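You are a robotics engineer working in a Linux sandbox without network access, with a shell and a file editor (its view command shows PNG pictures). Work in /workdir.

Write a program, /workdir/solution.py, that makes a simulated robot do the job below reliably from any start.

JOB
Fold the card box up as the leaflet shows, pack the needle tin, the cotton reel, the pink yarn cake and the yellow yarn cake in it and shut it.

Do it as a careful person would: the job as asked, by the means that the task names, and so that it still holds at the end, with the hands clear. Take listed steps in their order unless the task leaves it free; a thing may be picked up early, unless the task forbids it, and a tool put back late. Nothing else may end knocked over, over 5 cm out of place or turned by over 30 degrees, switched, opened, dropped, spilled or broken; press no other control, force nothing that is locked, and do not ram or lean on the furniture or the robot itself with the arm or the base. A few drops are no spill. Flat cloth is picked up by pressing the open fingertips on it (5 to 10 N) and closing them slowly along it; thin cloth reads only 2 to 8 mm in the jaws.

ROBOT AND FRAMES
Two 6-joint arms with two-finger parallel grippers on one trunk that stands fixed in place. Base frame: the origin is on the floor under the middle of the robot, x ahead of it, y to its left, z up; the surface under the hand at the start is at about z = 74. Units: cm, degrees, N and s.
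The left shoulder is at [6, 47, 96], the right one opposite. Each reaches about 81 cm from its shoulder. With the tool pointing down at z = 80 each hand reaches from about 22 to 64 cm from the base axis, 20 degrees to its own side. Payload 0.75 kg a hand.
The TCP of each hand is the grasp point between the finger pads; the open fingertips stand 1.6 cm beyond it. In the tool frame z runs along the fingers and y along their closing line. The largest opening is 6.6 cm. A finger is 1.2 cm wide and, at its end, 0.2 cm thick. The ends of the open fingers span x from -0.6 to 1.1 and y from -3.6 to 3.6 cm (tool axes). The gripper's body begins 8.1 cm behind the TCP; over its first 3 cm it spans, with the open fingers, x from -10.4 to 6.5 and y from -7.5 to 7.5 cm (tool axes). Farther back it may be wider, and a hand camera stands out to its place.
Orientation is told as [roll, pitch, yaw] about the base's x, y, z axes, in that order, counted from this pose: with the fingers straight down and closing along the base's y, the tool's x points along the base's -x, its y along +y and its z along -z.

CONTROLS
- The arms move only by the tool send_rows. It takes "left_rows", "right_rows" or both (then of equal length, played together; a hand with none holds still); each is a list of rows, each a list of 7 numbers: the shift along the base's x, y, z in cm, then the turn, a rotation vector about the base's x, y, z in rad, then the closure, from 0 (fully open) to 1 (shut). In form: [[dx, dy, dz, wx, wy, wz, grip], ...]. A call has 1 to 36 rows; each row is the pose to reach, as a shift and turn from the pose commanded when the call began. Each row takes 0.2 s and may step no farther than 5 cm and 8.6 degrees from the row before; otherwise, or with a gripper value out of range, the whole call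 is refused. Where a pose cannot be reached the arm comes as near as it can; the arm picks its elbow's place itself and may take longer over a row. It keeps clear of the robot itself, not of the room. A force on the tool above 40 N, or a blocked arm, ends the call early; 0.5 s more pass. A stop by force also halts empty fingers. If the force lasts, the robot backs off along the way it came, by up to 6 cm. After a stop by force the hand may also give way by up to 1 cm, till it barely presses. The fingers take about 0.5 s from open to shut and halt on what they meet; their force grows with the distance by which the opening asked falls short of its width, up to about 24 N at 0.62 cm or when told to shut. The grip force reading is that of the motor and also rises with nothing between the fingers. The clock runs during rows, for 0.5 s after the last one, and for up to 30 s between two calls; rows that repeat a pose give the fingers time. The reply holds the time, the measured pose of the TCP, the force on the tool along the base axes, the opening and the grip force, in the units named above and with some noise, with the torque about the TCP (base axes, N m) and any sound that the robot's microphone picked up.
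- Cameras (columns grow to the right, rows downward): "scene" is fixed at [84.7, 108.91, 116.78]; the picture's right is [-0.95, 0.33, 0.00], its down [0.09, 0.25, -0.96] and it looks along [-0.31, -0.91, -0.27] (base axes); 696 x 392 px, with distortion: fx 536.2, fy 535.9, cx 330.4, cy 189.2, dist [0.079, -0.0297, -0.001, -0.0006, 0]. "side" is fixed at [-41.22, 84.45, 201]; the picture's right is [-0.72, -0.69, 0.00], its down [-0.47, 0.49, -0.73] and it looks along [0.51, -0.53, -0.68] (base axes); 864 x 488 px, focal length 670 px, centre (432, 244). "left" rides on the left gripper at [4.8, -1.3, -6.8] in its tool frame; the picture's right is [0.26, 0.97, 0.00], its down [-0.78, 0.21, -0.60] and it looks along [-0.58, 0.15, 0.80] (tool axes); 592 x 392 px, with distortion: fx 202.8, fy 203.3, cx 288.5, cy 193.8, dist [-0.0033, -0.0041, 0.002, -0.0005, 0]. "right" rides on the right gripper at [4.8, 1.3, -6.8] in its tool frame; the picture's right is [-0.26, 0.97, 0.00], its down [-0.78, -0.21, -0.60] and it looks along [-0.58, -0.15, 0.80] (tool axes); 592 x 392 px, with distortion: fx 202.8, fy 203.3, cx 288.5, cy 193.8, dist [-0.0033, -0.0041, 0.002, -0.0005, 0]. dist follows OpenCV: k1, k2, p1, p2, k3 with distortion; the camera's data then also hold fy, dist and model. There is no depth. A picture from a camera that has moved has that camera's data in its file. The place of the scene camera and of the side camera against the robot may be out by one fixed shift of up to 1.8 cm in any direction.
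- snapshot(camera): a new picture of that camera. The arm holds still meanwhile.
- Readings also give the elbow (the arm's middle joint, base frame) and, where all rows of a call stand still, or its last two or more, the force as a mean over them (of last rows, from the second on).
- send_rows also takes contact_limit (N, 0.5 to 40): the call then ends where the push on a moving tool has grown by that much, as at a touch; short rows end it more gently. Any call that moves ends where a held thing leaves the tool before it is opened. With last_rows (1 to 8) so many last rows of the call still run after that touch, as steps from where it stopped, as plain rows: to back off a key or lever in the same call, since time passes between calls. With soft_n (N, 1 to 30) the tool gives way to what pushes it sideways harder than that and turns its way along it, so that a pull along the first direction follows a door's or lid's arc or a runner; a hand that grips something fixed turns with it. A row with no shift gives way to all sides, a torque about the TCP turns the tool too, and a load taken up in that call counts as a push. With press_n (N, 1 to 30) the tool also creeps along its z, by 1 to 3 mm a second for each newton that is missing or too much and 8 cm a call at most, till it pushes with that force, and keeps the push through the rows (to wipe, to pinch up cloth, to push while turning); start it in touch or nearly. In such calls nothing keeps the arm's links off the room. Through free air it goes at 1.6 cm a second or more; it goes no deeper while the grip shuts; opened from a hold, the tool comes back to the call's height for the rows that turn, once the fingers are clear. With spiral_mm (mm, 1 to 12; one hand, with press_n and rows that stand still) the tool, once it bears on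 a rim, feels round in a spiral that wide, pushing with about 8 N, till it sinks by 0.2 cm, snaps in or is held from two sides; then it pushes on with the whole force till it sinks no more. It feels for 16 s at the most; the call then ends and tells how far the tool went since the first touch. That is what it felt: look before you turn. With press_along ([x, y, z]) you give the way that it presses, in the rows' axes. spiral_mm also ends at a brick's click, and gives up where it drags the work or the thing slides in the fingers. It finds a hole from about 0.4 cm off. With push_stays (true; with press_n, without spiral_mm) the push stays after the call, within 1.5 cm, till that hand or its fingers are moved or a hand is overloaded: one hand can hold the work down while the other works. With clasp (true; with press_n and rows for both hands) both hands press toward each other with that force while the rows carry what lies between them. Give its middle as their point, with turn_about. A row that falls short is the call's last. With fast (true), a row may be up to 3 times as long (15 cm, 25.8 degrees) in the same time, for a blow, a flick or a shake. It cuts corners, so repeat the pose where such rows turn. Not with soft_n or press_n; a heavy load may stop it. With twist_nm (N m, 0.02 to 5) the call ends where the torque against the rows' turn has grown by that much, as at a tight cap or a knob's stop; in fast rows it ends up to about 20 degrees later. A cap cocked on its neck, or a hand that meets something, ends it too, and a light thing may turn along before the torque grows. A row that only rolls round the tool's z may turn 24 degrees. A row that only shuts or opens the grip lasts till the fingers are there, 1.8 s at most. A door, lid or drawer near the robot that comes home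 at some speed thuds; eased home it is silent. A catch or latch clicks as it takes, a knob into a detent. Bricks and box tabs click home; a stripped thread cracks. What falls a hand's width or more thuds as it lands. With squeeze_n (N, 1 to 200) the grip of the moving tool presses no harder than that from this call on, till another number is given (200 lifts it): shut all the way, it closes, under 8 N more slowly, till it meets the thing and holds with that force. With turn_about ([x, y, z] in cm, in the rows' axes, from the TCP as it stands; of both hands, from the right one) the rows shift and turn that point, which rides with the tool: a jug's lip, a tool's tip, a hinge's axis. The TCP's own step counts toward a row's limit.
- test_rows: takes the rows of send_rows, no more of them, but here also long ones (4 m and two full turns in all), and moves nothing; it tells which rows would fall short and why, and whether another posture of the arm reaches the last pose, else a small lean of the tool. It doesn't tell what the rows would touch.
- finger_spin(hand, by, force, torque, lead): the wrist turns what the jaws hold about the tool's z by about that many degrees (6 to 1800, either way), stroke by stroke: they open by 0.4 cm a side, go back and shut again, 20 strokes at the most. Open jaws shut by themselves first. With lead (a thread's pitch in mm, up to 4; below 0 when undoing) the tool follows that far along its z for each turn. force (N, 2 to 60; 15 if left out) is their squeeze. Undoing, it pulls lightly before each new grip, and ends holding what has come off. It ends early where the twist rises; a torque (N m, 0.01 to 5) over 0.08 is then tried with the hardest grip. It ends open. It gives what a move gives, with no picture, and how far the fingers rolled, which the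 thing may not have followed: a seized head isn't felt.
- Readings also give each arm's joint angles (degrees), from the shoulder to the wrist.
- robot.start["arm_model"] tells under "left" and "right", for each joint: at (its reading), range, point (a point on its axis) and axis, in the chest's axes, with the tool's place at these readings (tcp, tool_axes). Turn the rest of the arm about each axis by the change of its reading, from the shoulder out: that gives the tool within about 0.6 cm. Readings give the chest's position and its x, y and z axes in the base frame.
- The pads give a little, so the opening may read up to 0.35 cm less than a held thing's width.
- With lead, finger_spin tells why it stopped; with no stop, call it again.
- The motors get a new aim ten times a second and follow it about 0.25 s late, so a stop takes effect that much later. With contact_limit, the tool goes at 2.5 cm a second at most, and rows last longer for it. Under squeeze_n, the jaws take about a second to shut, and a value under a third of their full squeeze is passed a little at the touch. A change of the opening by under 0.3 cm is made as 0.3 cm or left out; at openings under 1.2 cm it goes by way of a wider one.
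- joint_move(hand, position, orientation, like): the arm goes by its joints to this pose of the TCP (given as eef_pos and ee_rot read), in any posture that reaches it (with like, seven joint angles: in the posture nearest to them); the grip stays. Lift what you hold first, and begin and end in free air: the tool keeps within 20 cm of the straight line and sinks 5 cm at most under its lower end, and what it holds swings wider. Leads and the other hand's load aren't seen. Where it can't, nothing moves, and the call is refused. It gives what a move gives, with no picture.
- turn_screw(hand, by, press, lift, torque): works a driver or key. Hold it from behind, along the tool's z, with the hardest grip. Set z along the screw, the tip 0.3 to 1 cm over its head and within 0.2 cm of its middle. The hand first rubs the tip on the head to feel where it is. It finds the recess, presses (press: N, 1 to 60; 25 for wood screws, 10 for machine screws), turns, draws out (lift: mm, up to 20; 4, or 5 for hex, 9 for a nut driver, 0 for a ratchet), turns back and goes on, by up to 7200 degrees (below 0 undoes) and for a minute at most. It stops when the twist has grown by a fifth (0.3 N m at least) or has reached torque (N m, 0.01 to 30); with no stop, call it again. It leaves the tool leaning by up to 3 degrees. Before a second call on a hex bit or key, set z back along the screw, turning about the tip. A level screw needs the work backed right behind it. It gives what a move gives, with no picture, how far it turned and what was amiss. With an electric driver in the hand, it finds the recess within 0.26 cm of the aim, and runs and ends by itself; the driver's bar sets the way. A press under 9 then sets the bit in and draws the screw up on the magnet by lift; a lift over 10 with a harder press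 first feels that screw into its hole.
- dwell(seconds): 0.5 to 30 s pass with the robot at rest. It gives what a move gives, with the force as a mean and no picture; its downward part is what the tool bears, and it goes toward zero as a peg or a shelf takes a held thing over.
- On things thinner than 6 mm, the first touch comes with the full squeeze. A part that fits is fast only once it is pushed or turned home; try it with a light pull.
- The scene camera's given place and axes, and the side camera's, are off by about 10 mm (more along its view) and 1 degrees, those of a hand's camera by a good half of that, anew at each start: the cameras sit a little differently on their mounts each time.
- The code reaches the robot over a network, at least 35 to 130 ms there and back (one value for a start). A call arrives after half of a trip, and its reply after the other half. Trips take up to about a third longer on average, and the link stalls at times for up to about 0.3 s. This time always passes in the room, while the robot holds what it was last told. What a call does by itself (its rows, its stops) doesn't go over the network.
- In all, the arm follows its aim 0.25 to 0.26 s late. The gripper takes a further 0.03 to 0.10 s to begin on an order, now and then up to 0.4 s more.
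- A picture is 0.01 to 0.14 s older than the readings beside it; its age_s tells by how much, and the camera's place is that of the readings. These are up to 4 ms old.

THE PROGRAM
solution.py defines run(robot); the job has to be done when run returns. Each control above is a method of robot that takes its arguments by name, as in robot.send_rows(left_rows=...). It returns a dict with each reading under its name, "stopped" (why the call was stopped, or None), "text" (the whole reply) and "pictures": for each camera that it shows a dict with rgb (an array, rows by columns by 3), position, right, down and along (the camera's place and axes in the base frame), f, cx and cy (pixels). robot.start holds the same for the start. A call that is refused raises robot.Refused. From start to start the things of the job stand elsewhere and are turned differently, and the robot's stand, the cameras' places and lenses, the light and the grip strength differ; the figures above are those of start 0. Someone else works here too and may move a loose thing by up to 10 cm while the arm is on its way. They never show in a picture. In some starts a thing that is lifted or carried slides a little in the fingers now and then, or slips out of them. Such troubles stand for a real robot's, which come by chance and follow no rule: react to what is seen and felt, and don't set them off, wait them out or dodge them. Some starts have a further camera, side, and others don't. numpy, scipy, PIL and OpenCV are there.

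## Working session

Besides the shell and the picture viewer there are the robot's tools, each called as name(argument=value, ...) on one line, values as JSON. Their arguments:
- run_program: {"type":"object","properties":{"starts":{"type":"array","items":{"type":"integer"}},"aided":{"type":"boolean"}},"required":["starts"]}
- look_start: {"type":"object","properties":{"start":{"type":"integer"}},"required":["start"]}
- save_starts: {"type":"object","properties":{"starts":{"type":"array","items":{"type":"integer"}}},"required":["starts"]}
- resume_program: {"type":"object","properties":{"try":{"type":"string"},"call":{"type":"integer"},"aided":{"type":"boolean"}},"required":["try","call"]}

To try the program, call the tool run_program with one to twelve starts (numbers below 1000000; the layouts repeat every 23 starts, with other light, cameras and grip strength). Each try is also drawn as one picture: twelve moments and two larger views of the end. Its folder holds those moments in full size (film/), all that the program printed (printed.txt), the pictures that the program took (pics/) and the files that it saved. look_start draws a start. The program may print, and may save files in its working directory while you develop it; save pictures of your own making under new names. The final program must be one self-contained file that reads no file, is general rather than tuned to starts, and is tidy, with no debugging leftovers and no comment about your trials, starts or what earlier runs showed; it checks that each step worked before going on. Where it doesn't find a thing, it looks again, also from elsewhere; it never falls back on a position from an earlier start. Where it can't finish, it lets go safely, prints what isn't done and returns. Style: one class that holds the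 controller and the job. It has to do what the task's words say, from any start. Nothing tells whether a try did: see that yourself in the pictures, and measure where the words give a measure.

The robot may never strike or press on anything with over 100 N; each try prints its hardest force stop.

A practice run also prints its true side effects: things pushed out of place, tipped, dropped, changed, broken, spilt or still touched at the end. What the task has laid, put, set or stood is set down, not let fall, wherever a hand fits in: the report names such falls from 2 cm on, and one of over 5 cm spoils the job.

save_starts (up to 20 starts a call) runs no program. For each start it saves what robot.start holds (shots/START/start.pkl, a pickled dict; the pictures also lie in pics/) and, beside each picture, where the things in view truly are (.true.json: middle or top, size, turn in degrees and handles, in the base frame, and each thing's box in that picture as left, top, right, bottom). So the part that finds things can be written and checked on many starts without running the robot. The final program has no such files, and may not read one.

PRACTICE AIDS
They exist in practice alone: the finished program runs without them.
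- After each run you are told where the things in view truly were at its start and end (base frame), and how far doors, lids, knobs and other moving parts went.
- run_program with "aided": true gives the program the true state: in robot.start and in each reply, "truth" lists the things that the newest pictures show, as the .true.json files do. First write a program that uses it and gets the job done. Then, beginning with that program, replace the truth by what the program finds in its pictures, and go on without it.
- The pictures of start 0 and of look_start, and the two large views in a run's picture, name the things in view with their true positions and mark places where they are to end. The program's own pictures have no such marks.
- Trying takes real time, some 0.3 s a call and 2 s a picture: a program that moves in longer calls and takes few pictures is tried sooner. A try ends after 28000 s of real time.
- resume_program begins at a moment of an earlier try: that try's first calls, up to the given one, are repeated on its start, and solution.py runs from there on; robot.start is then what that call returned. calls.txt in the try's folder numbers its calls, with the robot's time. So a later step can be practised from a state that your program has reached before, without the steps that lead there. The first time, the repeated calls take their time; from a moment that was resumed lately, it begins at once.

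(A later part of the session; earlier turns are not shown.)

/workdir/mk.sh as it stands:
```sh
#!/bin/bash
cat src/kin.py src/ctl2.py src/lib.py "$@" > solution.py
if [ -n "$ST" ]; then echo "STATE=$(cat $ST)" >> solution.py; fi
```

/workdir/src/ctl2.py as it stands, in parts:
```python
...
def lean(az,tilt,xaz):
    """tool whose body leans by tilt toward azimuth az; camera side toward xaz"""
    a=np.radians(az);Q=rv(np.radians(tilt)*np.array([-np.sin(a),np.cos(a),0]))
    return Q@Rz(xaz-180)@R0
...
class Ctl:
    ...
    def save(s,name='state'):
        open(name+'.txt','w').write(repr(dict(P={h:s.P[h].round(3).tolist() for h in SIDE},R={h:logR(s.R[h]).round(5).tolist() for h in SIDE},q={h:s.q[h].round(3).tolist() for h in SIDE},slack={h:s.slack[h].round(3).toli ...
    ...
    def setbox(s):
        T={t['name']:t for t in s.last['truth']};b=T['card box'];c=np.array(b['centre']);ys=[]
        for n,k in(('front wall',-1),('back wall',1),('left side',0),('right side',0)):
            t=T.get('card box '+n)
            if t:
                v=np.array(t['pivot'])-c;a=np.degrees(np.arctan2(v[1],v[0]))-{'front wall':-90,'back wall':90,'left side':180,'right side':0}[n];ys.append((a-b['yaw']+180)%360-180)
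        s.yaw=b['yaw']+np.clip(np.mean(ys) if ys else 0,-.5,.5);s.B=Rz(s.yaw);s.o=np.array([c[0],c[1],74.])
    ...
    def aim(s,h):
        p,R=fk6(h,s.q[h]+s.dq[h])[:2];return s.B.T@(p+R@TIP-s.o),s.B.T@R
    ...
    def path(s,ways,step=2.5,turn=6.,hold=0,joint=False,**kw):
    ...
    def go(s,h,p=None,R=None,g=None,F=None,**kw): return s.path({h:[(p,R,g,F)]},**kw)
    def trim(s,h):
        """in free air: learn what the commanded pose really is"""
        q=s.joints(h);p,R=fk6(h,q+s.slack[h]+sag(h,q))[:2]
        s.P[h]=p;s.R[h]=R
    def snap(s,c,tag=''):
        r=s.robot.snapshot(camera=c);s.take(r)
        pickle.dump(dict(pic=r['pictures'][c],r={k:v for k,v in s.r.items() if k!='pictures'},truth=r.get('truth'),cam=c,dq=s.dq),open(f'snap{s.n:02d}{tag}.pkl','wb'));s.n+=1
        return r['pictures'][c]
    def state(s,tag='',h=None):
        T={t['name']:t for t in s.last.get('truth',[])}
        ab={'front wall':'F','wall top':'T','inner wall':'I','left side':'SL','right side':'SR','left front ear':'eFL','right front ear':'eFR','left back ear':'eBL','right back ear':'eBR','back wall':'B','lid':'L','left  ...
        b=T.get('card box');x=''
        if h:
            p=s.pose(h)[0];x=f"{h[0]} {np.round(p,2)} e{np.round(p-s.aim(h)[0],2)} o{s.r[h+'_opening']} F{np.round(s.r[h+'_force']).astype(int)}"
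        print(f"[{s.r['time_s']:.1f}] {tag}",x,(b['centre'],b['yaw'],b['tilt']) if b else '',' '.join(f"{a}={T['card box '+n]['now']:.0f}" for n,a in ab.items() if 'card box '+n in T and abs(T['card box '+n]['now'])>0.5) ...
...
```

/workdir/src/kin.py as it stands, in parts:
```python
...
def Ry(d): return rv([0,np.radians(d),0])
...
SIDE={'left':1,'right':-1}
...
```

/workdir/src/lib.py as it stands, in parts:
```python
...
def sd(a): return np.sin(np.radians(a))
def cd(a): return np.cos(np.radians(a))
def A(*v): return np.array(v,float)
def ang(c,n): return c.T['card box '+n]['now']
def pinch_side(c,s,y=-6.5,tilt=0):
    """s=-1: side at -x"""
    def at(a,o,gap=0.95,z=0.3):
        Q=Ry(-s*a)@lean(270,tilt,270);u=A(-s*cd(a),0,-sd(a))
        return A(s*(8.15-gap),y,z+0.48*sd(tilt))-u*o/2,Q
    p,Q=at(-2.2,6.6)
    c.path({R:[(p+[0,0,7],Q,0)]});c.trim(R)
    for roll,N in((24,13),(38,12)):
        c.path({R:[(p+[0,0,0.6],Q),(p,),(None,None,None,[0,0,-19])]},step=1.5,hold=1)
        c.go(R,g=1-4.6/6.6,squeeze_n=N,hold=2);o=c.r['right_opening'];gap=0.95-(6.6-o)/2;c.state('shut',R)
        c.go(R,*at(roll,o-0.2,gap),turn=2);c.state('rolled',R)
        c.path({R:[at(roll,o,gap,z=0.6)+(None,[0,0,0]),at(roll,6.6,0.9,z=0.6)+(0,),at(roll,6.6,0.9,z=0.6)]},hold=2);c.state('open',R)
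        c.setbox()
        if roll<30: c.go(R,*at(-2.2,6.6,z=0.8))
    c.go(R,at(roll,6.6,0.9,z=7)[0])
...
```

run_program(starts=[5], aided=true)

```text
start 5: the program ran to its end; ended at 27 s after 14 calls; force stops 0; side effects: none; picture: runs/028_start5/film.png
truly, at the start (base frame, cm): card box middle [39.2, -5.4, 74.1], turned 1.0 degrees; needle tin middle [43.2, -33.1, 74.9], turned -23.0 degrees; card box inside top [39.2, -5.3, 74.3], turned 1.0 degrees; cotton reel middle [59.0, -24.3, 75.1], turned -43.0 degrees; pink yarn cake middle [40.4, 35.3, 75.2], turned -104.0 degrees; yellow yarn cake middle [54.2, 32.4, 75.2], turned 89.0 degrees; card box front wall middle [39.4, -16.8, 74.1], turned to -0.0 degrees (shut 90.0, open 0.0); card box wall top middle [39.4, -19.8, 74.1], turned to -0.0 degrees (shut 90.0, open 0.0); card box inner wall middle [39.5, -22.7, 74.1], turned to -0.0 degrees (shut 90.0, open 0.0); card box left front ear middle [28.6, -16.9, 74.1], turned to -0.0 degrees (shut 90.0, open 0.0); card box right front ear middle [50.2, -16.5, 74.1], turned to -0.0 degrees (shut 90.0, open 0.0); card box left side middle [28.4, -5.6, 74.1], turned to -0.0 degrees (shut 90.0, open 0.0); card box right side middle [50.0, -5.3, 74.1], turned to -0.0 degrees (shut 90.0, open 0.0); card box left lid wing middle [29.1, 16.9, 74.1], turned to 0.0 degrees (shut 90.0, open 0.0); card box lid middle [38.9, 16.7, 74.1], turned to 0.0 degrees (shut 90.0, open 0.0); card box left back ear middle [28.2, 5.6, 74.1], turned to 0.0 degrees (shut 90.0, open 0.0)
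truly, at the end (base frame, cm): card box middle [39.7, -4.8, 74.1], turned -1.0 degrees; needle tin middle [43.2, -33.1, 74.9], turned -23.0 degrees; card box inside top [39.7, -4.6, 74.3], turned -1.0 degrees; cotton reel middle [59.0, -24.3, 75.1], turned -43.0 degrees; pink yarn cake middle [40.4, 35.3, 75.2], turned -104.0 degrees; yellow yarn cake middle [54.2, 32.4, 75.2], turned 89.0 degrees; card box left side middle [28.8, -4.7, 74.2], turned to 0.2 degrees (shut 90.0, open 0.0); card box right side middle [50.5, -5.0, 74.2], turned to 0.1 degrees (shut 90.0, open 0.0); card box right front ear middle [50.3, -16.2, 74.2], turned to 0.2 degrees (shut 90.0, open 0.0); card box left back ear middle [29.0, 6.6, 74.2], turned to 0.2 degrees (shut 90.0, open 0.0); card box front wall middle [39.5, -16.1, 74.2], turned to 0.2 degrees (shut 90.0, open 0.0); card box back wall middle [39.8, 6.5, 74.2], turned to 0.0 degrees (shut 90.0, open 0.0); card box left front ear middle [28.7, -15.9, 74.2], turned to 0.1 degrees (shut 90.0, open 0.0); card box wall top middle [39.5, -19.1, 74.2], turned to -0.0 degrees (shut 90.0, open 0.0); card box right back ear middle [50.6, 6.3, 74.2], turned to 0.2 degrees (shut 90.0, open 0.0); card box inner wall middle [39.4, -22.1, 74.2], turned to -0.0 degrees (shut 90.0, open 0.0)
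truly, parts that move: card box front wall turns from 90 (shut) to 0 (open) degrees: -0 at the start, -0 to 0.3 on the way, 0.2 at the end; card box wall top turns from 90 (shut) to 0 (open) degrees: -0 at the start, -0 to -0 on the way, -0 at the end; card box inner wall turns from 90 (shut) to 0 (open) degrees: -0 at the start, -0 to -0 on the way, -0 at the end; card box left front ear turns from 90 (shut) to 0 (open) degrees: -0 at the start, -0 to 0.1 on the way, 0.1 at the end; card box right front ear turns from 90 (shut) to 0 (open) degrees: -0 at the start, -0 to 0.2 on the way, 0.2 at the end; card box left side turns from 90 (shut) to 0 (open) degrees: -0 at the start, -0 to 6.5 on the way, 0.2 at the end; card box right side turns from 90 (shut) to 0 (open) degrees: -0 at the start, -0 to 8.2 on the way, 0.1 at the end; card box left lid wing turns from 90 (shut) to 0 (open) degrees: 0 at the start, 0 to 0 on the way, 0 at the end
[7.9] down r [10.78 -2.18  0.55] e[ 0.02 -0.18  0.09] o6.52 F[-15  -9   9] ([39.2, -5.4, 74.1], 1.0, 0) 
[7.9] down l [-10.87   2.07   0.6 ] e[-0.11  0.07  0.14] o6.59 F[-4  9 10] ([39.2, -5.4, 74.1], 1.0, 0) 
[9.2] in r [10.05 -2.07  0.57] e[ 0.04 -0.07  0.12] o6.59 F[20  6 -2] ([39.1, -5.4, 74.2], 1.0, 0) 
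[9.2] in l [-10.18   1.99   0.63] e[-0.17 -0.01  0.18] o6.59 F[-14  10  10] ([39.1, -5.4, 74.2], 1.0, 0) 
[10.8] 8 r [10.01 -2.21  0.86] e[ 0.08 -0.21  0.16] o6.59 F[17  5  0] ([39.2, -5.5, 74.1], 0.0, 0) SL=6 SR=8
[10.8] 8 l [-10.05   1.99   0.76] e[-0.12 -0.01  0.06] o6.59 F[-16  10   9] ([39.2, -5.5, 74.1], 0.0, 0) SL=6 SR=8
[12.2] 16 r [ 8.79 -1.25  1.19] e[-1.03  0.75  0.13] o6.55 F[11  3  2] ([39.6, -4.9, 74.1], -1.0, 0) 
[12.2] 16 l [-7.06  3.03  1.13] e[2.77 1.03 0.07] o6.58 F[-8  8  5] ([39.6, -4.9, 74.1], -1.0, 0) 
[13.5] 24 r [ 8.68 -1.27  1.56] e[-0.98  0.73  0.16] o6.54 F[10  3  1] ([39.6, -4.9, 74.1], -1.0, 0) 
[13.5] 24 l [-6.86  3.05  1.49] e[2.8  1.05 0.09] o6.57 F[-8  8  7] ([39.6, -4.9, 74.1], -1.0, 0) 
[15.4] 45 r [ 7.79 -0.93  2.68] e[-1.52  1.07 -0.27] o5.45 F[-9 -8  4] ([39.7, -4.8, 74.1], -1.0, 0) 
[15.4] 45 l [-7.13  2.98  2.55] e[ 2.18  0.98 -0.39] o5.45 F[  7 -10  -6] ([39.7, -4.8, 74.1], -1.0, 0) 
[17.1] 70 r [ 6.83 -1.19  3.7 ] e[-1.13  0.81 -0.12] o4.05 F[-11  -7   3] ([39.7, -4.8, 74.1], -1.0, 0) 
[17.1] 70 l [-6.42  2.74  3.49] e[ 1.54  0.74 -0.34] o3.95 F[ 8 -9 -6] ([39.7, -4.8, 74.1], -1.0, 0) 
[18.6] 105 r [ 3.92 -1.36  3.51] e[-1.33  0.64 -0.75] o4.05 F[11  8 -6] ([39.7, -4.8, 74.1], -1.0, 0) 
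[18.6] 105 l [-3.76  2.77  4.29] e[1.49 0.77 0.02] o3.95 F[-7  9  2] ([39.7, -4.8, 74.1], -1.0, 0) 
[24.4] 140 r [ 2.18 -1.8   2.21] e[-1.    0.2  -0.84] o4.05 F[ 8  6 -6] ([39.7, -4.8, 74.1], -1.0, 0) 
[24.4] 140 l [-2.2   2.74  2.84] e[ 0.98  0.74 -0.21] o3.95 F[-6  7  4] ([39.7, -4.8, 74.1], -1.0, 0) 
[27.2] off r [ 7.97 -2.08  7.54] e[-0.18 -0.08 -0.68] o4.05 F[-1  0 -7] ([39.7, -4.8, 74.1], -1.0, 0) 
[27.2] off l [-8.29  2.27  7.67] e[-0.14  0.27 -0.55] o3.95 F[ 1  0 -5] ([39.7, -4.8, 74.1], -1.0, 0) 
[27.2]   ([39.7, -4.8, 74.1], -1.0, 0)
```

```bash
cd /workdir; python3 - <<'E'
s=open('src/lib.py').read();s=s[:s.index('def pinch_side')]
s+='''def need(ok):
    if not ok: raise Exception('stopped')
def pinch(c,h,s,y,roll,N=13,hold=8):
    az=270 if h==R else 90
    def at(a,o,gap=0.95,z=0.3):
        Q=Ry(-s*a)@lean(az,0,az);u=A(-s*cd(a),0,-sd(a))
        return A(s*(8.15-gap),y,z)-u*o/2,Q
    p,Q=at(-2.2,6.6)
    if np.linalg.norm(c.aim(h)[0]-p)>5: need(c.path({h:[(p+[0,0,5],Q,0)]},joint=True));c.trim(h)
    need(c.path({h:[(p+[0,0,0.6],Q),(p,),(None,None,None,[0,0,-19])]},step=1.5,hold=1))
    need(c.go(h,g=1-4.6/6.6,squeeze_n=N,hold=2));o=c.r[h+'_opening'];gap=0.95-(6.6-o)/2;c.state('shut',h)
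    need(c.go(h,*at(roll,o-0.2,gap),turn=2 if roll<25 else 3,hold=hold));c.state('rolled',h)
    need(c.path({h:[at(roll,o,gap,z=0.6)+(None,[0,0,0]),at(roll,6.6,0.9,z=0.6)+(0,),at(roll,6.6,0.9,z=0.6),at(-2.2,6.6,z=1.2 if roll<25 else 3.5)]},turn=7));c.state('open',h)
def sweep(c,a0,tilt=28,y=2.0):
    S={R:1,L:-1};az={R:270,L:90}
    def at(h,u,z,rho=0,o=6.6,F=(0,0)):
        s=S[h];Q=Ry(s*rho)@lean(az[h],tilt,az[h])
        return (A(s*(8.15+u),-s*y,z+0.48*sd(tilt))-A(s*cd(rho),0,-sd(rho))*o/2,Q,1-o/6.6,A(-s*F[0],0,F[1]))
    def both(pts,**kw): need(c.path({h:[at(h,*p) for p in pts] for h in S},**kw))
    def rep(t): c.state(t,R);c.state(t,L)
    both([(5.7,5)],joint=True)
    both([(5.7,0.7),(5.32*cd(a0),0.7,0,6.6,(5,0))],step=1);rep('in')
    for a,f,o in((35,7,6.6),(50,5,5.5),(70,3.5,4)):
        z=min(0.7+5.32*(sd(a)-sd(a0))*0.8,3.6);u=5.32*cd(a)+0.14*sd(a)-(5.32*sd(a)-z)*0.1
        both([(u,z,0,o,(f,0))],step=0.4);rep(str(a))
    def on(a): return (4*cd(a)+0.14*sd(a),0.14+4*sd(a)-0.14*cd(a),0,4,(3*sd(a),3*cd(a)))
    both([on(a) for a in(90,105)],step=0.6);rep('105')
    both([on(a) for a in(120,130,140)],step=0.6,hold=20);rep('140')
    both([on(a)[:4] for a in(120,100)]+[(1.5,4.3,0,4),(2,8,0,4)],step=1);rep('off')
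'''
open('src/lib.py','w').write(s)
E
cat > src/e10.py <<'E'
def run(robot):
    c=Ctl(robot)
    need(c.path({L:[([-6,14,14],lean(90,20,90),0)],R:[([10,-6,10],lean(270,0,270),0)]},joint=True))
    for h in SIDE:c.trim(h)
    for roll in(17,40): pinch(c,R,1,-5,roll);c.setbox()
    need(c.path({R:[([10,-14,14],lean(270,20,270))],L:[([-10,5,10],lean(90,0,90))]},joint=True))
    for roll in(17,40): pinch(c,L,-1,5,roll);c.setbox()
    c.save('s1')
    sweep(c,min(ang(c,'left side'),ang(c,'right side')));c.snap('side');c.snap(L);c.snap(R);c.state()
    c.save()
E
./mk.sh src/e10.py
```

```text
(no output)
```

run_program(starts=[5], aided=true)

```text
start 5: the program crashed; ended at 63 s after 18 calls; force stops 0; side effects: pack is still touched; pack left side is still touched; picture: runs/029_start5/film.png
truly, at the start (base frame, cm): card box middle [39.2, -5.4, 74.1], turned 1.0 degrees; needle tin middle [43.2, -33.1, 74.9], turned -23.0 degrees; card box inside top [39.2, -5.3, 74.3], turned 1.0 degrees; cotton reel middle [59.0, -24.3, 75.1], turned -43.0 degrees; pink yarn cake middle [40.4, 35.3, 75.2], turned -104.0 degrees; yellow yarn cake middle [54.2, 32.4, 75.2], turned 89.0 degrees; card box front wall middle [39.4, -16.8, 74.1], turned to -0.0 degrees (shut 90.0, open 0.0); card box wall top middle [39.4, -19.8, 74.1], turned to -0.0 degrees (shut 90.0, open 0.0); card box inner wall middle [39.5, -22.7, 74.1], turned to -0.0 degrees (shut 90.0, open 0.0); card box left front ear middle [28.6, -16.9, 74.1], turned to -0.0 degrees (shut 90.0, open 0.0); card box right front ear middle [50.2, -16.5, 74.1], turned to -0.0 degrees (shut 90.0, open 0.0); card box left side middle [28.4, -5.6, 74.1], turned to -0.0 degrees (shut 90.0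, open 0.0); card box right side middle [50.0, -5.3, 74.1], turned to -0.0 degrees (shut 90.0, open 0.0); card box left lid wing middle [29.1, 16.9, 74.1], turned to 0.0 degrees (shut 90.0, open 0.0); card box lid middle [38.9, 16.7, 74.1], turned to 0.0 degrees (shut 90.0, open 0.0); card box left back ear middle [28.2, 5.6, 74.1], turned to 0.0 degrees (shut 90.0, open 0.0)
truly, at the end (base frame, cm): card box middle [38.8, -5.2, 74.1], turned -7.0 degrees; needle tin middle [43.2, -33.1, 74.9], turned -23.0 degrees; card box inside top [38.9, -5.0, 74.3], turned -7.0 degrees; cotton reel middle [59.0, -24.3, 75.1], turned -43.0 degrees; pink yarn cake middle [40.4, 35.3, 75.2], turned -104.0 degrees; yellow yarn cake middle [54.2, 32.4, 75.2], turned 89.0 degrees; card box left side middle [28.1, -3.9, 74.3], turned to 4.3 degrees (shut 90.0, open 0.0); card box left back ear middle [29.5, 7.3, 74.3], turned to 0.2 degrees (shut 90.0, open 0.0); card box back wall middle [40.2, 6.0, 74.2], turned to 0.2 degrees (shut 90.0, open 0.0); card box right front ear middle [48.1, -17.7, 74.6], turned to 0.0 degrees (shut 90.0, open 0.0); card box left front ear middle [26.7, -15.0, 74.4], turned to 0.2 degrees (shut 90.0, open 0.0); card box wall top middle [37.1, -19.4, 74.2], turned to -0.0 degrees (shut 90.0, open 0.0); card box front wall middle [37.4, -16.4, 74.2], turned to 0.2 degrees (shut 90.0, open 0.0); card box left lid wing middle [31.9, 18.3, 74.2], turned to 0.0 degrees (shut 90.0, open 0.0); card box inner wall middle [36.7, -22.3, 74.2], turned to -0.0 degrees (shut 90.0, open 0.0); card box right side middle [49.5, -6.5, 74.6], turned to 8.9 degrees (shut 90.0, open 0.0)
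truly, parts that move: card box front wall turns from 90 (shut) to 0 (open) degrees: -0 at the start, -0 to 0.4 on the way, 0.2 at the end; card box wall top turns from 90 (shut) to 0 (open) degrees: -0 at the start, -0 to -0 on the way, -0 at the end; card box inner wall turns from 90 (shut) to 0 (open) degrees: -0 at the start, -0 to -0 on the way, -0 at the end; card box left front ear turns from 90 (shut) to 0 (open) degrees: -0 at the start, -0 to 0.2 on the way, 0.2 at the end; card box right front ear turns from 90 (shut) to 0 (open) degrees: -0 at the start, -0 to -0 on the way, 0 at the end; card box left side turns from 90 (shut) to 0 (open) degrees: -0 at the start, -0 to 19.1 on the way, 4.3 at the end; card box right side turns from 90 (shut) to 0 (open) degrees: -0 at the start, -0 to 8.9 on the way, 8.9 at the end; card box left lid wing turns from 90 (shut) to 0 (open) degrees: 0 at the start, 0 to 0 on the way, 0 at the end
[14.3] shut r [10.5  -4.93  0.22] e[0.01 0.07 0.05] o6.17 F[ 5  3 20] ([39.3, -5.4, 74.1], 1.0, 0) 
[18.4] rolled r [ 9.8  -5.1   0.96] e[-0.47 -0.1  -0.21] o4.66 F[ 2 -2 13] ([39.1, -5.3, 74.1], -1.0, 0) SR=3
[20.8] open r [10.63 -5.09  1.03] e[ 0.13 -0.09 -0.04] o6.59 F[-14 -10   3] ([39.1, -5.3, 74.1], -1.0, 0) SR=3
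[28.7] shut r [10.52 -4.94  0.18] e[0.02 0.06 0.01] o6.17 F[ 4  4 21] ([39.3, -5.3, 74.1], -1.0, 0) SR=3
[33.9] rolled r [ 9.3  -5.27  1.77] e[-0.4  -0.27 -0.45] o4.56 F[ 9  6 12] ([38.6, -5.0, 74.2], -5.0, 0) SR=9
[37.1] open r [10.64 -5.11  3.35] e[ 0.14 -0.11 -0.02] o6.59 F[-14 -11   2] ([38.3, -4.8, 74.2], -6.0, 0) SR=9
[48.9] shut l [-10.41   4.91   0.27] e[ 0.09 -0.09  0.09] o6.1 F[-3  7 21] ([38.2, -4.8, 74.1], -6.0, 0) SR=9
[53.1] rolled l [-9.97  4.83  1.16] e[ 0.3  -0.17 -0.01] o6.01 F[-9  7 20] ([38.4, -5.1, 74.1], -7.0, 0) SL=19 SR=9
[55.4] open l [-10.67   4.99   0.56] e[-0.17 -0.01 -0.51] o6.57 F[  6 -12  -6] ([38.8, -5.1, 74.1], -7.0, 0) SL=4 SR=9
[63.3] shut l [-10.14   4.88   0.24] e[ 0.36 -0.12  0.07] o6.29 F[-2  3 19] ([38.8, -5.2, 74.1], -7.0, 0) SL=4 SR=9
Traceback (most recent call last):
  File "solution.py", line 207, in run
    for roll in(17,40): pinch(c,L,-1,5,roll);c.setbox()
                        ~~~~~^^^^^^^^^^^^^^^
  File "solution.py", line 183, in pinch
    need(c.go(h,*at(roll,o-0.2,gap),turn=2 if roll<25 else 3,hold=hold));c.state('rolled',h)
         ~~~~^^^^^^^^^^^^^^^^^^^^^^^^^^^^^^^^^^^^^^^^^^^^^^^^^^^^^^^^^^
  File "solution.py", line 150, in go
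    def go(s,h,p=None,R=None,g=None,F=None,**kw): return s.path({h:[(p,R,g,F)]},**kw)
                                                         ~~~~~~^^^^^^^^^^^^^^^^^^^^^^
  File "solution.py", line 128, in path
    else: q=s.solve(h,cur[h][0]+(nxt[h][0]-cur[h][0])*f,rv(w*f)@cur[h][1])
            ~~~~~~~^^^^^^^^^^^^^^^^^^^^^^^^^^^^^^^^^^^^^^^^^^^^^^^^^^^^^^^
  File "solution.py", line 111, in solve
    if (q<LO+1).any() or (q>HI-1).any(): raise Exception(f'limit {h} {p} {q}')
                                         ^^^^^^^^^^^^^^^^^^^^^^^^^^^^^^^^^^^^^
Exception: limit left [-9.8   5.    1.98] [ 52.89  72.    29.42  24.54 103.76 -40.32]
```

```bash
cd /workdir; head -14 runs/029_start5/printed.txt
```

```text
[14.3] shut r [10.5  -4.93  0.22] e[0.01 0.07 0.05] o6.17 F[ 5  3 20] ([39.3, -5.4, 74.1], 1.0, 0) 
[18.4] rolled r [ 9.8  -5.1   0.96] e[-0.47 -0.1  -0.21] o4.66 F[ 2 -2 13] ([39.1, -5.3, 74.1], -1.0, 0) SR=3
[20.8] open r [10.63 -5.09  1.03] e[ 0.13 -0.09 -0.04] o6.59 F[-14 -10   3] ([39.1, -5.3, 74.1], -1.0, 0) SR=3
[28.7] shut r [10.52 -4.94  0.18] e[0.02 0.06 0.01] o6.17 F[ 4  4 21] ([39.3, -5.3, 74.1], -1.0, 0) SR=3
[33.9] rolled r [ 9.3  -5.27  1.77] e[-0.4  -0.27 -0.45] o4.56 F[ 9  6 12] ([38.6, -5.0, 74.2], -5.0, 0) SR=9
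[37.1] open r [10.64 -5.11  3.35] e[ 0.14 -0.11 -0.02] o6.59 F[-14 -11   2] ([38.3, -4.8, 74.2], -6.0, 0) SR=9
[48.9] shut l [-10.41   4.91   0.27] e[ 0.09 -0.09  0.09] o6.1 F[-3  7 21] ([38.2, -4.8, 74.1], -6.0, 0) SR=9
[53.1] rolled l [-9.97  4.83  1.16] e[ 0.3  -0.17 -0.01] o6.01 F[-9  7 20] ([38.4, -5.1, 74.1], -7.0, 0) SL=19 SR=9
[55.4] open l [-10.67   4.99   0.56] e[-0.17 -0.01 -0.51] o6.57 F[  6 -12  -6] ([38.8, -5.1, 74.1], -7.0, 0) SL=4 SR=9
[63.3] shut l [-10.14   4.88   0.24] e[ 0.36 -0.12  0.07] o6.29 F[-2  3 19] ([38.8, -5.2, 74.1], -7.0, 0) SL=4 SR=9
Traceback (most recent call last):
```

```bash
cd /workdir; for i in 015 016 017 018 019 020; do echo "== $i"; cut -c1-150 runs/${i}_start5/printed.txt | head -42; done
```

```text
== 015
[6.8] hold r [-10.6   -1.96   0.25] e[-0.11  0.04  0.09] o6.59 F[ 2  1 21] ([39.2, -5.4, 74.1], 1.0, 0) 
[12.8] shut r [-10.62  -1.96   0.26] e[-0.12  0.04  0.09] o6.08 F[ 0  0 19] ([39.0, -5.5, 74.1], 1.0, 0) 
9.1
[15.4] rolled r [-6.67 -3.35  1.18] e[ 2.69 -1.35 -1.21] o2.38 F[-8 -1 16] ([40.8, -6.2, 74.1], 4.0, 0) 
0.1
[17.2] open r [-8.8  -1.84  2.95] e[0.56 0.16 0.47] o6.59 F[-2 -3  2] ([41.2, -5.8, 74.1], 4.0, 0) 
[20.7]   ([41.2, -5.8, 74.1], 4.0, 0) 
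[24.1] hold r [-10.58  -1.98   0.31] e[-0.08  0.02  0.01] o6.58 F[-2 -2 20] ([42.1, -5.9, 74.1], 5.0, 0) 
[30.0] shut r [-10.05  -1.98   0.31] e[0.45 0.02 0.01] o5.15 F[ 3  0 15] ([41.9, -5.9, 74.2], 5.0, 0) 
[32.0] 15 r [-8.14 -2.37  0.61] e[ 1.55 -0.37 -0.35] o2.46 F[-5  0 11] ([42.5, -6.1, 74.1], 6.0, 0) SL=1
[33.3] 30 r [-6.97 -2.85  0.33] e[ 1.29 -0.85 -0.58] o0.0 F[-13  -7  18] ([42.4, -6.4, 74.1], 6.0, 0) 
[34.4] 40 r [-6.14 -2.71  0.33] e[ 1.06 -0.71  0.03] o0.0 F[-18 -11  28] ([43.2, -6.2, 74.1], 6.0, 0) 
Traceback (most recent call last):
  File "solution.py", line 185, in run
    c.go(R,*at(a,c.r['right_opening']),None,[3,0,-16],turn=5);c.state(str(a),R)
    ~~~~^^^^^^^^^^^^^^^^^^^^^^^^^^^^^^^^^^^^^^^^^^^^^^^^^^^^^
  File "solution.py", line 150, in go
    def go(s,h,p=None,R=None,g=None,F=None,**kw): return s.path({h:[(p,R,g,F)]},**kw)
                                                         ~~~~~~^^^^^^^^^^^^^^^^^^^^^^
  File "solution.py", line 128, in path
    else: q=s.solve(h,cur[h][0]+(nxt[h][0]-cur[h][0])*f,rv(w*f)@cur[h][1])
            ~~~~~~~^^^^^^^^^^^^^^^^^^^^^^^^^^^^^^^^^^^^^^^^^^^^^^^^^^^^^^^
  File "solution.py", line 111, in solve
    if (q<LO+1).any() or (q>HI-1).any(): raise Exception(f'limit {h} {p} {q}')
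                                         ^^^^^^^^^^^^^^^^^^^^^^^^^^^^^^^^^^^^^
Exception: limit right [-7.2 -2.   0.3] [ 42.54  71.7   37.31  27.67 105.95 -51.97]
== 016
[6.9] --N=5 SL=0.0 roll=-2.3 o=6.57 g=0.1 slip=-0.04 rad=5.82 in=-7.40,0.37 box=[0. 0.] Fz=20.1
[12.8] shut SL=0.1 roll=-2.5 o=5.94 g=6.2 slip=-0.04 rad=5.28 in=-7.49,0.37 box=[-0.1  0. ] Fz=18.6
[14.0] 3 SL=5.9 roll=2.5 o=5.92 g=5.6 slip=-0.04 rad=5.30 in=-7.51,0.38 box=[-0.1  0. ] Fz=18.0
[15.3] 10 SL=12.9 roll=8.9 o=5.89 g=4.4 slip=-0.03 rad=5.27 in=-7.47,0.38 box=[-0.1  0. ] Fz=18.5
[16.7] 18 SL=19.9 roll=15.6 o=5.85 g=3.3 slip=0.04 rad=5.28 in=-7.47,0.40 box=[0.  0.1] Fz=19.9
[20.2] wait SL=19.9 roll=15.7 o=5.85 g=2.6 slip=0.06 rad=5.26 in=-7.44,0.40 box=[0.  0.1] Fz=20.1
[22.8] open SL=5.6 roll=18.3 o=6.59 g=0.0 slip=2.49 rad=5.76 in=-7.38,1.11 box=[0.3 0.2] Fz=-6.6
[25.3] --N=8 SL=5.6 roll=-2.4 o=6.59 g=0.1 slip=-0.61 rad=5.68 in=-7.28,0.36 box=[0. 0.] Fz=18.9
[31.3] shut SL=5.5 roll=-2.5 o=6.08 g=8.8 slip=-0.56 rad=5.19 in=-7.30,0.35 box=[-0.2  0. ] Fz=18.5
[34.6] 18 SL=27.4 roll=16.0 o=5.94 g=9.4 slip=-0.51 rad=5.09 in=-7.20,0.39 box=[-0.1  0.1] Fz=20.1
[38.1] wait SL=27.3 roll=16.0 o=5.94 g=8.7 slip=-0.54 rad=5.17 in=-7.28,0.39 box=[0.  0.1] Fz=19.1
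[40.6] open SL=11.0 roll=18.3 o=6.59 g=0.1 slip=1.96 rad=6.11 in=-7.52,1.16 box=[0.51 0.29] Fz=-6.0
[43.2] --N=12 SL=11.0 roll=-2.4 o=6.59 g=0.0 slip=-1.13 rad=5.61 in=-7.29,0.38 box=[0. 0.] Fz=19.1
[49.2] shut SL=11.3 roll=-2.6 o=5.89 g=9.6 slip=-1.02 rad=4.93 in=-7.30,0.37 box=[-0.3   0.01] Fz=18.1
[50.8] 3 SL=17.5 roll=2.7 o=5.85 g=9.9 slip=-0.99 rad=4.91 in=-7.29,0.39 box=[-0.3   0.01] Fz=17.2
[52.3] 10 SL=25.0 roll=9.1 o=5.8 g=9.5 slip=-1.04 rad=4.99 in=-7.39,0.39 box=[-0.2   0.01] Fz=18.4
[53.8] 18 SL=33.1 roll=15.8 o=5.73 g=10.0 slip=-0.99 rad=4.87 in=-7.26,0.41 box=[-0.2   0.11] Fz=17.9
[57.4] wait SL=33.0 roll=15.9 o=5.67 g=10.0 slip=-1.03 rad=4.93 in=-7.39,0.40 box=[-0.1  0.1] Fz=18.6
[59.9] open SL=14.0 roll=18.0 o=6.57 g=0.1 slip=1.53 rad=6.30 in=-7.64,1.11 box=[0.61 0.17] Fz=-6.3
[62.4] --N=8 SL=14.0 roll=-2.4 o=6.57 g=0.1 slip=-1.41 rad=5.48 in=-7.24,0.38 box=[0. 0.] Fz=17.4
[68.4] shut SL=14.1 roll=-2.5 o=5.87 g=8.7 slip=-1.24 rad=4.80 in=-7.24,0.37 box=[-0.3   0.02] Fz=18.0
[70.3] 18 SL=36.2 roll=15.9 o=5.67 g=8.1 slip=-1.20 rad=4.74 in=-7.24,0.41 box=[-0.19  0.11] Fz=18.1
[73.9] wait SL=36.3 roll=15.9 o=5.67 g=7.8 slip=-1.20 rad=4.72 in=-7.22,0.41 box=[-0.19  0.11] Fz=18.9
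[76.4] open SL=16.6 roll=18.1 o=6.59 g=0.1 slip=1.32 rad=6.14 in=-7.39,1.11 box=[0.32 0.28] Fz=-5.5
[79.0] --N=8 SL=16.6 roll=-2.4 o=6.59 g=0.1 slip=-1.65 rad=5.43 in=-7.24,0.40 box=[0. 0.] Fz=17.9
[84.9] shut SL=16.8 roll=-2.5 o=5.77 g=7.3 slip=-1.41 rad=4.62 in=-7.22,0.38 box=[-0.41 -0.07] Fz=17.3
[87.4] 10 SL=30.5 roll=8.8 o=5.66 g=9.2 slip=-1.39 rad=4.59 in=-7.22,0.41 box=[-0.41 -0.07] Fz=18.1
[89.1] 20 SL=41.4 roll=17.6 o=5.52 g=4.8 slip=-1.45 rad=4.58 in=-7.29,0.41 box=[-0.3   0.02] Fz=18.5
[90.7] 28 SL=49.9 roll=24.7 o=5.39 g=5.5 slip=-1.44 rad=4.55 in=-7.29,0.45 box=[-0.3   0.02] Fz=20.2
[92.0] 34 SL=56.3 roll=30.0 o=5.28 g=7.0 slip=-1.43 rad=4.51 in=-7.27,0.46 box=[-0.3   0.02] Fz=21.2
[93.9] 40 SL=62.8 roll=35.5 o=5.15 g=7.6 slip=-1.42 rad=4.47 in=-7.27,0.48 box=[-0.3   0.02] Fz=22.1
[97.5] wait SL=62.8 roll=35.5 o=5.15 g=7.9 slip=-1.40 rad=4.46 in=-7.24,0.48 box=[-0.3   0.02] Fz=22.6
[100.1] open SL=33.5 roll=40.1 o=6.59 g=0.0 slip=1.88 rad=7.10 in=-7.99,1.38 box=[1.02 0.23] Fz=-4.1
== 017
[14.7] shut r [-10.97  -3.89   0.4 ] e[-0.47  0.11  0.07] o5.64 F[-3 -2 18] ([38.9, -5.4, 74.1], 0.0, 0) 
[19.0] rolled r [-10.01  -4.02   1.48] e[ 0.07 -0.02 -0.26] o4.54 F[-6  1 18] ([39.0, -5.3, 74.1], 1.0, 0) SL=1
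[20.9] open r [-10.32  -3.96   2.24] e[-0.16  0.04 -0.08] o6.57 F[ 2  3 -4] ([39.3, -5.3, 74.1], 2.0, 0) SL=1
[30.4] shut r [-11.    -3.86   0.4 ] e[-0.5   0.14  0.08] o5.46 F[-1 -1 20] ([39.1, -5.2, 74.2], 1.0, 0) SL=1
[36.1] rolled r [-9.99 -3.93  2.15] e[-0.26  0.07 -0.07] o5.21 F[-11   1  25] ([39.2, -5.1, 74.1], 2.0, 0) SL=42
[38.0] open r [-9.6  -4.05  2.98] e[ 0.1  -0.05  0.01] o6.55 F[-1  0 -3] ([39.6, -5.0, 74.1], 3.0, 0) SL=17
[50.1] shut r [10.34 -4.13  0.4 ] e[-0.16 -0.13  0.07] o6.19 F[-8 -2 20] ([39.6, -5.0, 74.1], 3.0, 0) SL=17
[54.0] rolled r [ 9.36 -4.2   1.6 ] e[-0.69 -0.2  -0.27] o4.69 F[ 2  2 13] ([39.7, -5.0, 74.1], 3.0, 0) SL=17
[56.0] open r [10.28 -3.96  2.35] e[0.12 0.04 0.04] o6.59 F[ 0  0 -2] ([39.7, -4.9, 74.1], 3.0, 0) SL=17
[65.4] shut r [10.42 -3.98  0.4 ] e[-0.08  0.02  0.07] o6.08 F[-9 -4 18] ([39.7, -4.9, 74.1], 3.0, 0) SL=17
[70.6] rolled r [ 9.29 -4.04  2.15] e[-0.36 -0.04 -0.28] o4.7 F[ 2 -1 10] ([39.9, -4.8, 74.1], 3.0, 0) SL=17
[72.6] open r [ 9.63 -4.02  2.84] e[-0.08 -0.02 -0.13] o6.55 F[ 3  2 -4] ([39.7, -4.8, 74.1], 3.0, 0) SL=17
== 018
0 -2.4 6  a=0.1 r=-2.3 o=6.08 g=6.7 zo=0.08 zi=0.33 Fz=17 | a=5.1 r=1.8 o=6.06 g=6.3 zo=0.54 zi=0.35 Fz=12 | a=10.3 r=6.5 o=6.03 g=5.3 zo=1.05 zi=0.36
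0 -3.5 6  a=0.4 r=-2.7 o=5.75 g=3.5 zo=0.04 zi=0.32 Fz=14 | a=5.7 r=2.1 o=5.59 g=7.1 zo=0.56 zi=0.35 Fz=9 | a=10.6 r=6.7 o=5.56 g=6.3 zo=1.01 zi=0.36 
0 -2.4 10  a=1.1 r=-2.2 o=5.94 g=9.6 zo=0.09 zi=0.32 Fz=18 | a=5.8 r=1.8 o=5.92 g=8.2 zo=0.53 zi=0.34 Fz=10 | a=10.6 r=6.1 o=5.89 g=8.0 zo=0.99 zi=0.3
10 -2.4 6  a=1.3 r=-2.1 o=6.19 g=4.6 zo=0.16 zi=0.38 Fz=18 | a=6.0 r=2.2 o=6.17 g=4.1 zo=0.63 zi=0.40 Fz=10 | a=0.5 r=6.5 o=5.18 g=0.3 zo=0.99 zi=0.41
10 -3.5 6  a=0.0 r=-2.5 o=6.01 g=6.8 zo=0.12 zi=0.38 Fz=16 | a=5.6 r=2.6 o=5.98 g=5.6 zo=0.66 zi=0.38 Fz=11 | a=0.5 r=6.9 o=5.17 g=0.1 zo=1.02 zi=0.40
20 -2.4 6  a=-0.1 r=-0.2 o=6.36 g=3.5 zo=0.44 zi=0.46 Fz=17 | a=0.0 r=3.0 o=5.17 g=0.5 zo=0.73 zi=0.46 Fz=13 | a=0.0 r=7.7 o=5.14 g=0.0 zo=1.17 zi=0.4
20 -3.5 6  a=0.0 r=-2.1 o=6.1 g=4.0 zo=0.22 zi=0.44 Fz=18 | a=0.5 r=2.9 o=5.17 g=1.5 zo=0.71 zi=0.45 Fz=15 | a=0.5 r=7.1 o=5.12 g=1.0 zo=1.11 zi=0.47 
20 -4.5 6  a=0.4 r=-2.2 o=5.7 g=6.8 zo=0.25 zi=0.47 Fz=15 | a=6.8 r=3.5 o=5.68 g=5.7 zo=0.83 zi=0.48 Fz=11 | a=11.8 r=8.2 o=5.66 g=5.6 zo=1.31 zi=0.51
20 -3.5 4  a=1.9 r=-1.5 o=5.63 g=3.8 zo=0.30 zi=0.45 Fz=15 | a=6.9 r=3.6 o=5.6 g=2.8 zo=0.83 zi=0.48 Fz=10 | a=0.0 r=7.8 o=4.86 g=0.1 zo=1.12 zi=0.47 
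20 -3.5 10  a=0.0 r=-1.9 o=6.17 g=8.9 zo=0.24 zi=0.45 Fz=17 | a=6.6 r=3.6 o=6.15 g=8.0 zo=0.85 zi=0.46 Fz=12 | a=11.7 r=8.1 o=6.1 g=8.8 zo=1.35 zi=0.5
0 -1.5 6  a=1.3 r=-1.3 o=6.3 g=7.7 zo=0.19 zi=0.34 Fz=18 | a=5.3 r=1.9 o=6.29 g=6.7 zo=0.54 zi=0.33 Fz=10 | a=10.8 r=6.6 o=6.26 g=5.5 zo=1.09 zi=0.37 
0 -4.5 6  a=0.0 r=-3.1 o=5.05 g=3.0 zo=0.06 zi=0.34 Fz=13 | a=0.1 r=2.4 o=4.93 g=0.0 zo=0.54 zi=0.33 Fz=9 | a=0.1 r=6.7 o=4.91 g=0.0 zo=0.92 zi=0.35 F
== 019
[15.4] shut r [10.37 -6.41  0.19] e[-0.13  0.09  0.02] o6.24 F[ 5  2 18] ([39.2, -5.4, 74.1], 1.0, 0) 
[19.1] rolled r [ 9.45 -6.53  1.42] e[-0.59 -0.03 -0.3 ] o4.63 F[ 4  4 12] ([39.3, -5.4, 74.1], 1.0, 0) 
[21.1] open r [10.46 -6.4   2.25] e[0.3 0.1 0.1] o6.59 F[ 2  3 -3] ([39.2, -5.4, 74.1], 1.0, 0) 
[30.6] shut r [10.66 -6.46  0.21] e[0.16 0.04 0.04] o5.85 F[ 1  1 17] ([39.3, -5.4, 74.1], 1.0, 0) 
[35.5] rolled r [ 9.44 -6.68  1.8 ] e[-0.3  -0.18 -0.31] o4.41 F[ 5  3 10] ([39.4, -5.3, 74.1], 0.0, 0) 
[37.5] open r [10.01 -6.65  2.63] e[ 0.23 -0.15 -0.09] o6.58 F[ 4  4 -4] ([39.3, -5.3, 74.1], 0.0, 0) 
[49.5] shut r [-10.48  -5.02   0.24] e[ 0.01 -0.02  0.07] o6.13 F[ 0 -3 15] ([39.2, -5.3, 74.1], -1.0, 0) 
[53.2] rolled r [-9.41 -5.05  1.4 ] e[ 0.65 -0.05 -0.29] o4.76 F[-7 -3 12] ([39.3, -5.1, 74.1], 0.0, 0) SL=5
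[55.2] open r [-10.28  -5.03   2.11] e[-0.12 -0.03 -0.04] o6.59 F[ 7  7 -5] ([39.6, -5.0, 74.1], 1.0, 0) SL=5
[64.7] shut r [-10.42  -4.96   0.23] e[0.08 0.04 0.06] o6.03 F[ 2  2 13] ([39.5, -5.1, 74.1], 1.0, 0) SL=5
[70.2] rolled r [-9.42 -5.    2.11] e[ 0.3   0.   -0.06] o5.59 F[-11  -5  21] ([39.7, -4.8, 74.1], 2.0, 0) SL=49
[72.1] open r [-9.69 -5.01  2.71] e[ 0.09 -0.01 -0.01] o6.59 F[ 7  7 -5] ([40.2, -4.9, 74.2], 3.0, 0) SL=21
== 020
8 15 0 2  a=0.1 r=-2.3 o=6.15 g=8.1 s=-0.03 F=[-9 -6 18] | a=13.5 r=9.3 o=6.08 g=6.3 s=0.02 F=[9 6 9] |
8 15 0 2  a=0.1 r=-2.2 o=6.19 g=4.4 s=-0.02 F=[ 2  4 16] | a=0.0 r=12.8 o=5.17 g=0.0 s=1.42 F=[ 4  3 10] |
8 15 0 1  a=0.1 r=-2.1 o=6.09 g=6.9 s=-0.02 F=[-1  1 18] | a=0.0 r=12.6 o=5.01 g=0.0 s=1.36 F=[ 5  2 11] |
12 20 0 2  a=0.1 r=-2.4 o=6.15 g=10.1 s=-0.04 F=[-5 -4 21] | a=17.6 r=12.6 o=6.05 g=9.8 s=0.01 F=[11  6 14] |
12 20 0 1  a=1.5 r=-2.1 o=5.99 g=10.0 s=-0.14 F=[ 3  3 21] | a=18.3 r=12.5 o=5.89 g=9.4 s=-0.12 F=[11  6 14] |
8 15 3 2  a=2.4 r=-2.5 o=6.12 g=9.2 s=-0.27 F=[ 3 -3 18] | a=18.7 r=11.4 o=6.01 g=5.0 s=-0.24 F=[11  3 11] |
8 15 0 2  a=3.6 r=-2.2 o=6.06 g=8.1 s=-0.33 F=[ 1  0 20] | a=9.2 r=2.5 o=6.03 g=7.2 s=-0.33 F=[ 7  5 12] | a=13.7 r=6.3 o=6.02 g=6.6 s=-0.34 F=[ 7  4 
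5 15 0 2  a=4.0 r=-2.3 o=6.13 g=6.8 s=-0.39 F=[-11  -7  20] | a=10.2 r=2.9 o=6.1 g=5.8 s=-0.38 F=[ 7  6 11] | a=14.3 r=6.4 o=6.08 g=5.3 s=-0.36 F=[ 8 
12 20 0 2  a=4.6 r=-2.3 o=6.22 g=9.7 s=-0.45 F=[-9 -9 22] | a=10.8 r=2.7 o=6.17 g=9.8 s=-0.46 F=[-1 -2 15] | a=14.8 r=6.0 o=6.15 g=9.6 s=-0.43 F=[ 9  
```

```bash
cd /workdir; cat >> src/lib.py <<'E'
def hold(c,h,p,Q,g=1,F=20,up=5):
    p=A(*p)
    need(c.path({h:[(p+[0,0,up],Q,g)]},joint=True));c.trim(h)
    need(c.path({h:[(p+[0,0,1],),(p,),(None,None,None,[0,0,-F])]},step=1.5))
def unhold(c,h,up=8):
    p=c.aim(h)[0];need(c.path({h:[(None,None,None,[0,0,0]),(p+[0,0,up],)]}))
def side(c,s,y=-5,P=5,top=140):
    def at(u,z,rho=3.5,tilt=0,o=6.6,F=(0,0)):
        Q=Ry(s*rho)@lean(270,tilt,270)
        return (A(s*(8.15+u),y,z+0.48*sd(tilt))-A(s*cd(rho),0,-sd(rho))*o/2,Q,1-o/6.6,A(-s*F[0],0,F[1]))
    def go(pts,**kw): need(c.path({R:[at(*p) for p in pts]},**kw))
    need(c.path({R:[at(5.9,8)],L:[([-s*6.3,y+1,8],lean(95,38,185),1)]},joint=True))
    c.trim(R);hold(c,L,[-s*6.3,y+1,0.45],None,up=3)
    go([(5.9,1),(5.9,0.0,3.5,0,6.6,(0,-4))],step=2,hold=1);c.state('down',R)
    go([(5.1,0,3.5,0,6.6,(P,-4))],step=0.3,hold=1);c.state('in',R)
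    for a in(8,16,24,32):
        go([(5.32*cd(a)-0.25,5.32*sd(a),3.5,0,6.6,(P,0))],step=0.3);c.state(str(a),R)
    for a,z,f,t,o in((50,3.5,4,12,4.5),(70,3.7,3,30,2.5)):
        go([(5.32*cd(a)+0.14*sd(a)-(5.32*sd(a)-z)*0.1,z,0,t,o,(f,0))],step=0.5);c.state(str(a),R)
    def on(a): return (4*cd(a)+0.14*sd(a),0.14+4*sd(a)-0.14*cd(a),0,30,2.5,(2.5*sd(a),2.5*cd(a)))
    go([on(a) for a in(90,105)],step=0.6);c.state('105',R)
    go([on(a) for a in(120,130,top)],step=0.6,hold=20);c.state('140',R)
    go([on(a)[:5] for a in(120,100)]+[(1.3,4.3,0,30,2.5),(1.5,8,0,30,2.5)],step=1);c.state('off',R)
    unhold(c,L)
E
cat > src/e10.py <<'E'
def run(robot):
    c=Ctl(robot)
    side(c,1);c.setbox();side(c,-1);c.setbox()
    c.snap('side');c.snap(L);c.snap(R);c.state()
    c.save()
E
./mk.sh src/e10.py
```

```text
(no output)
```

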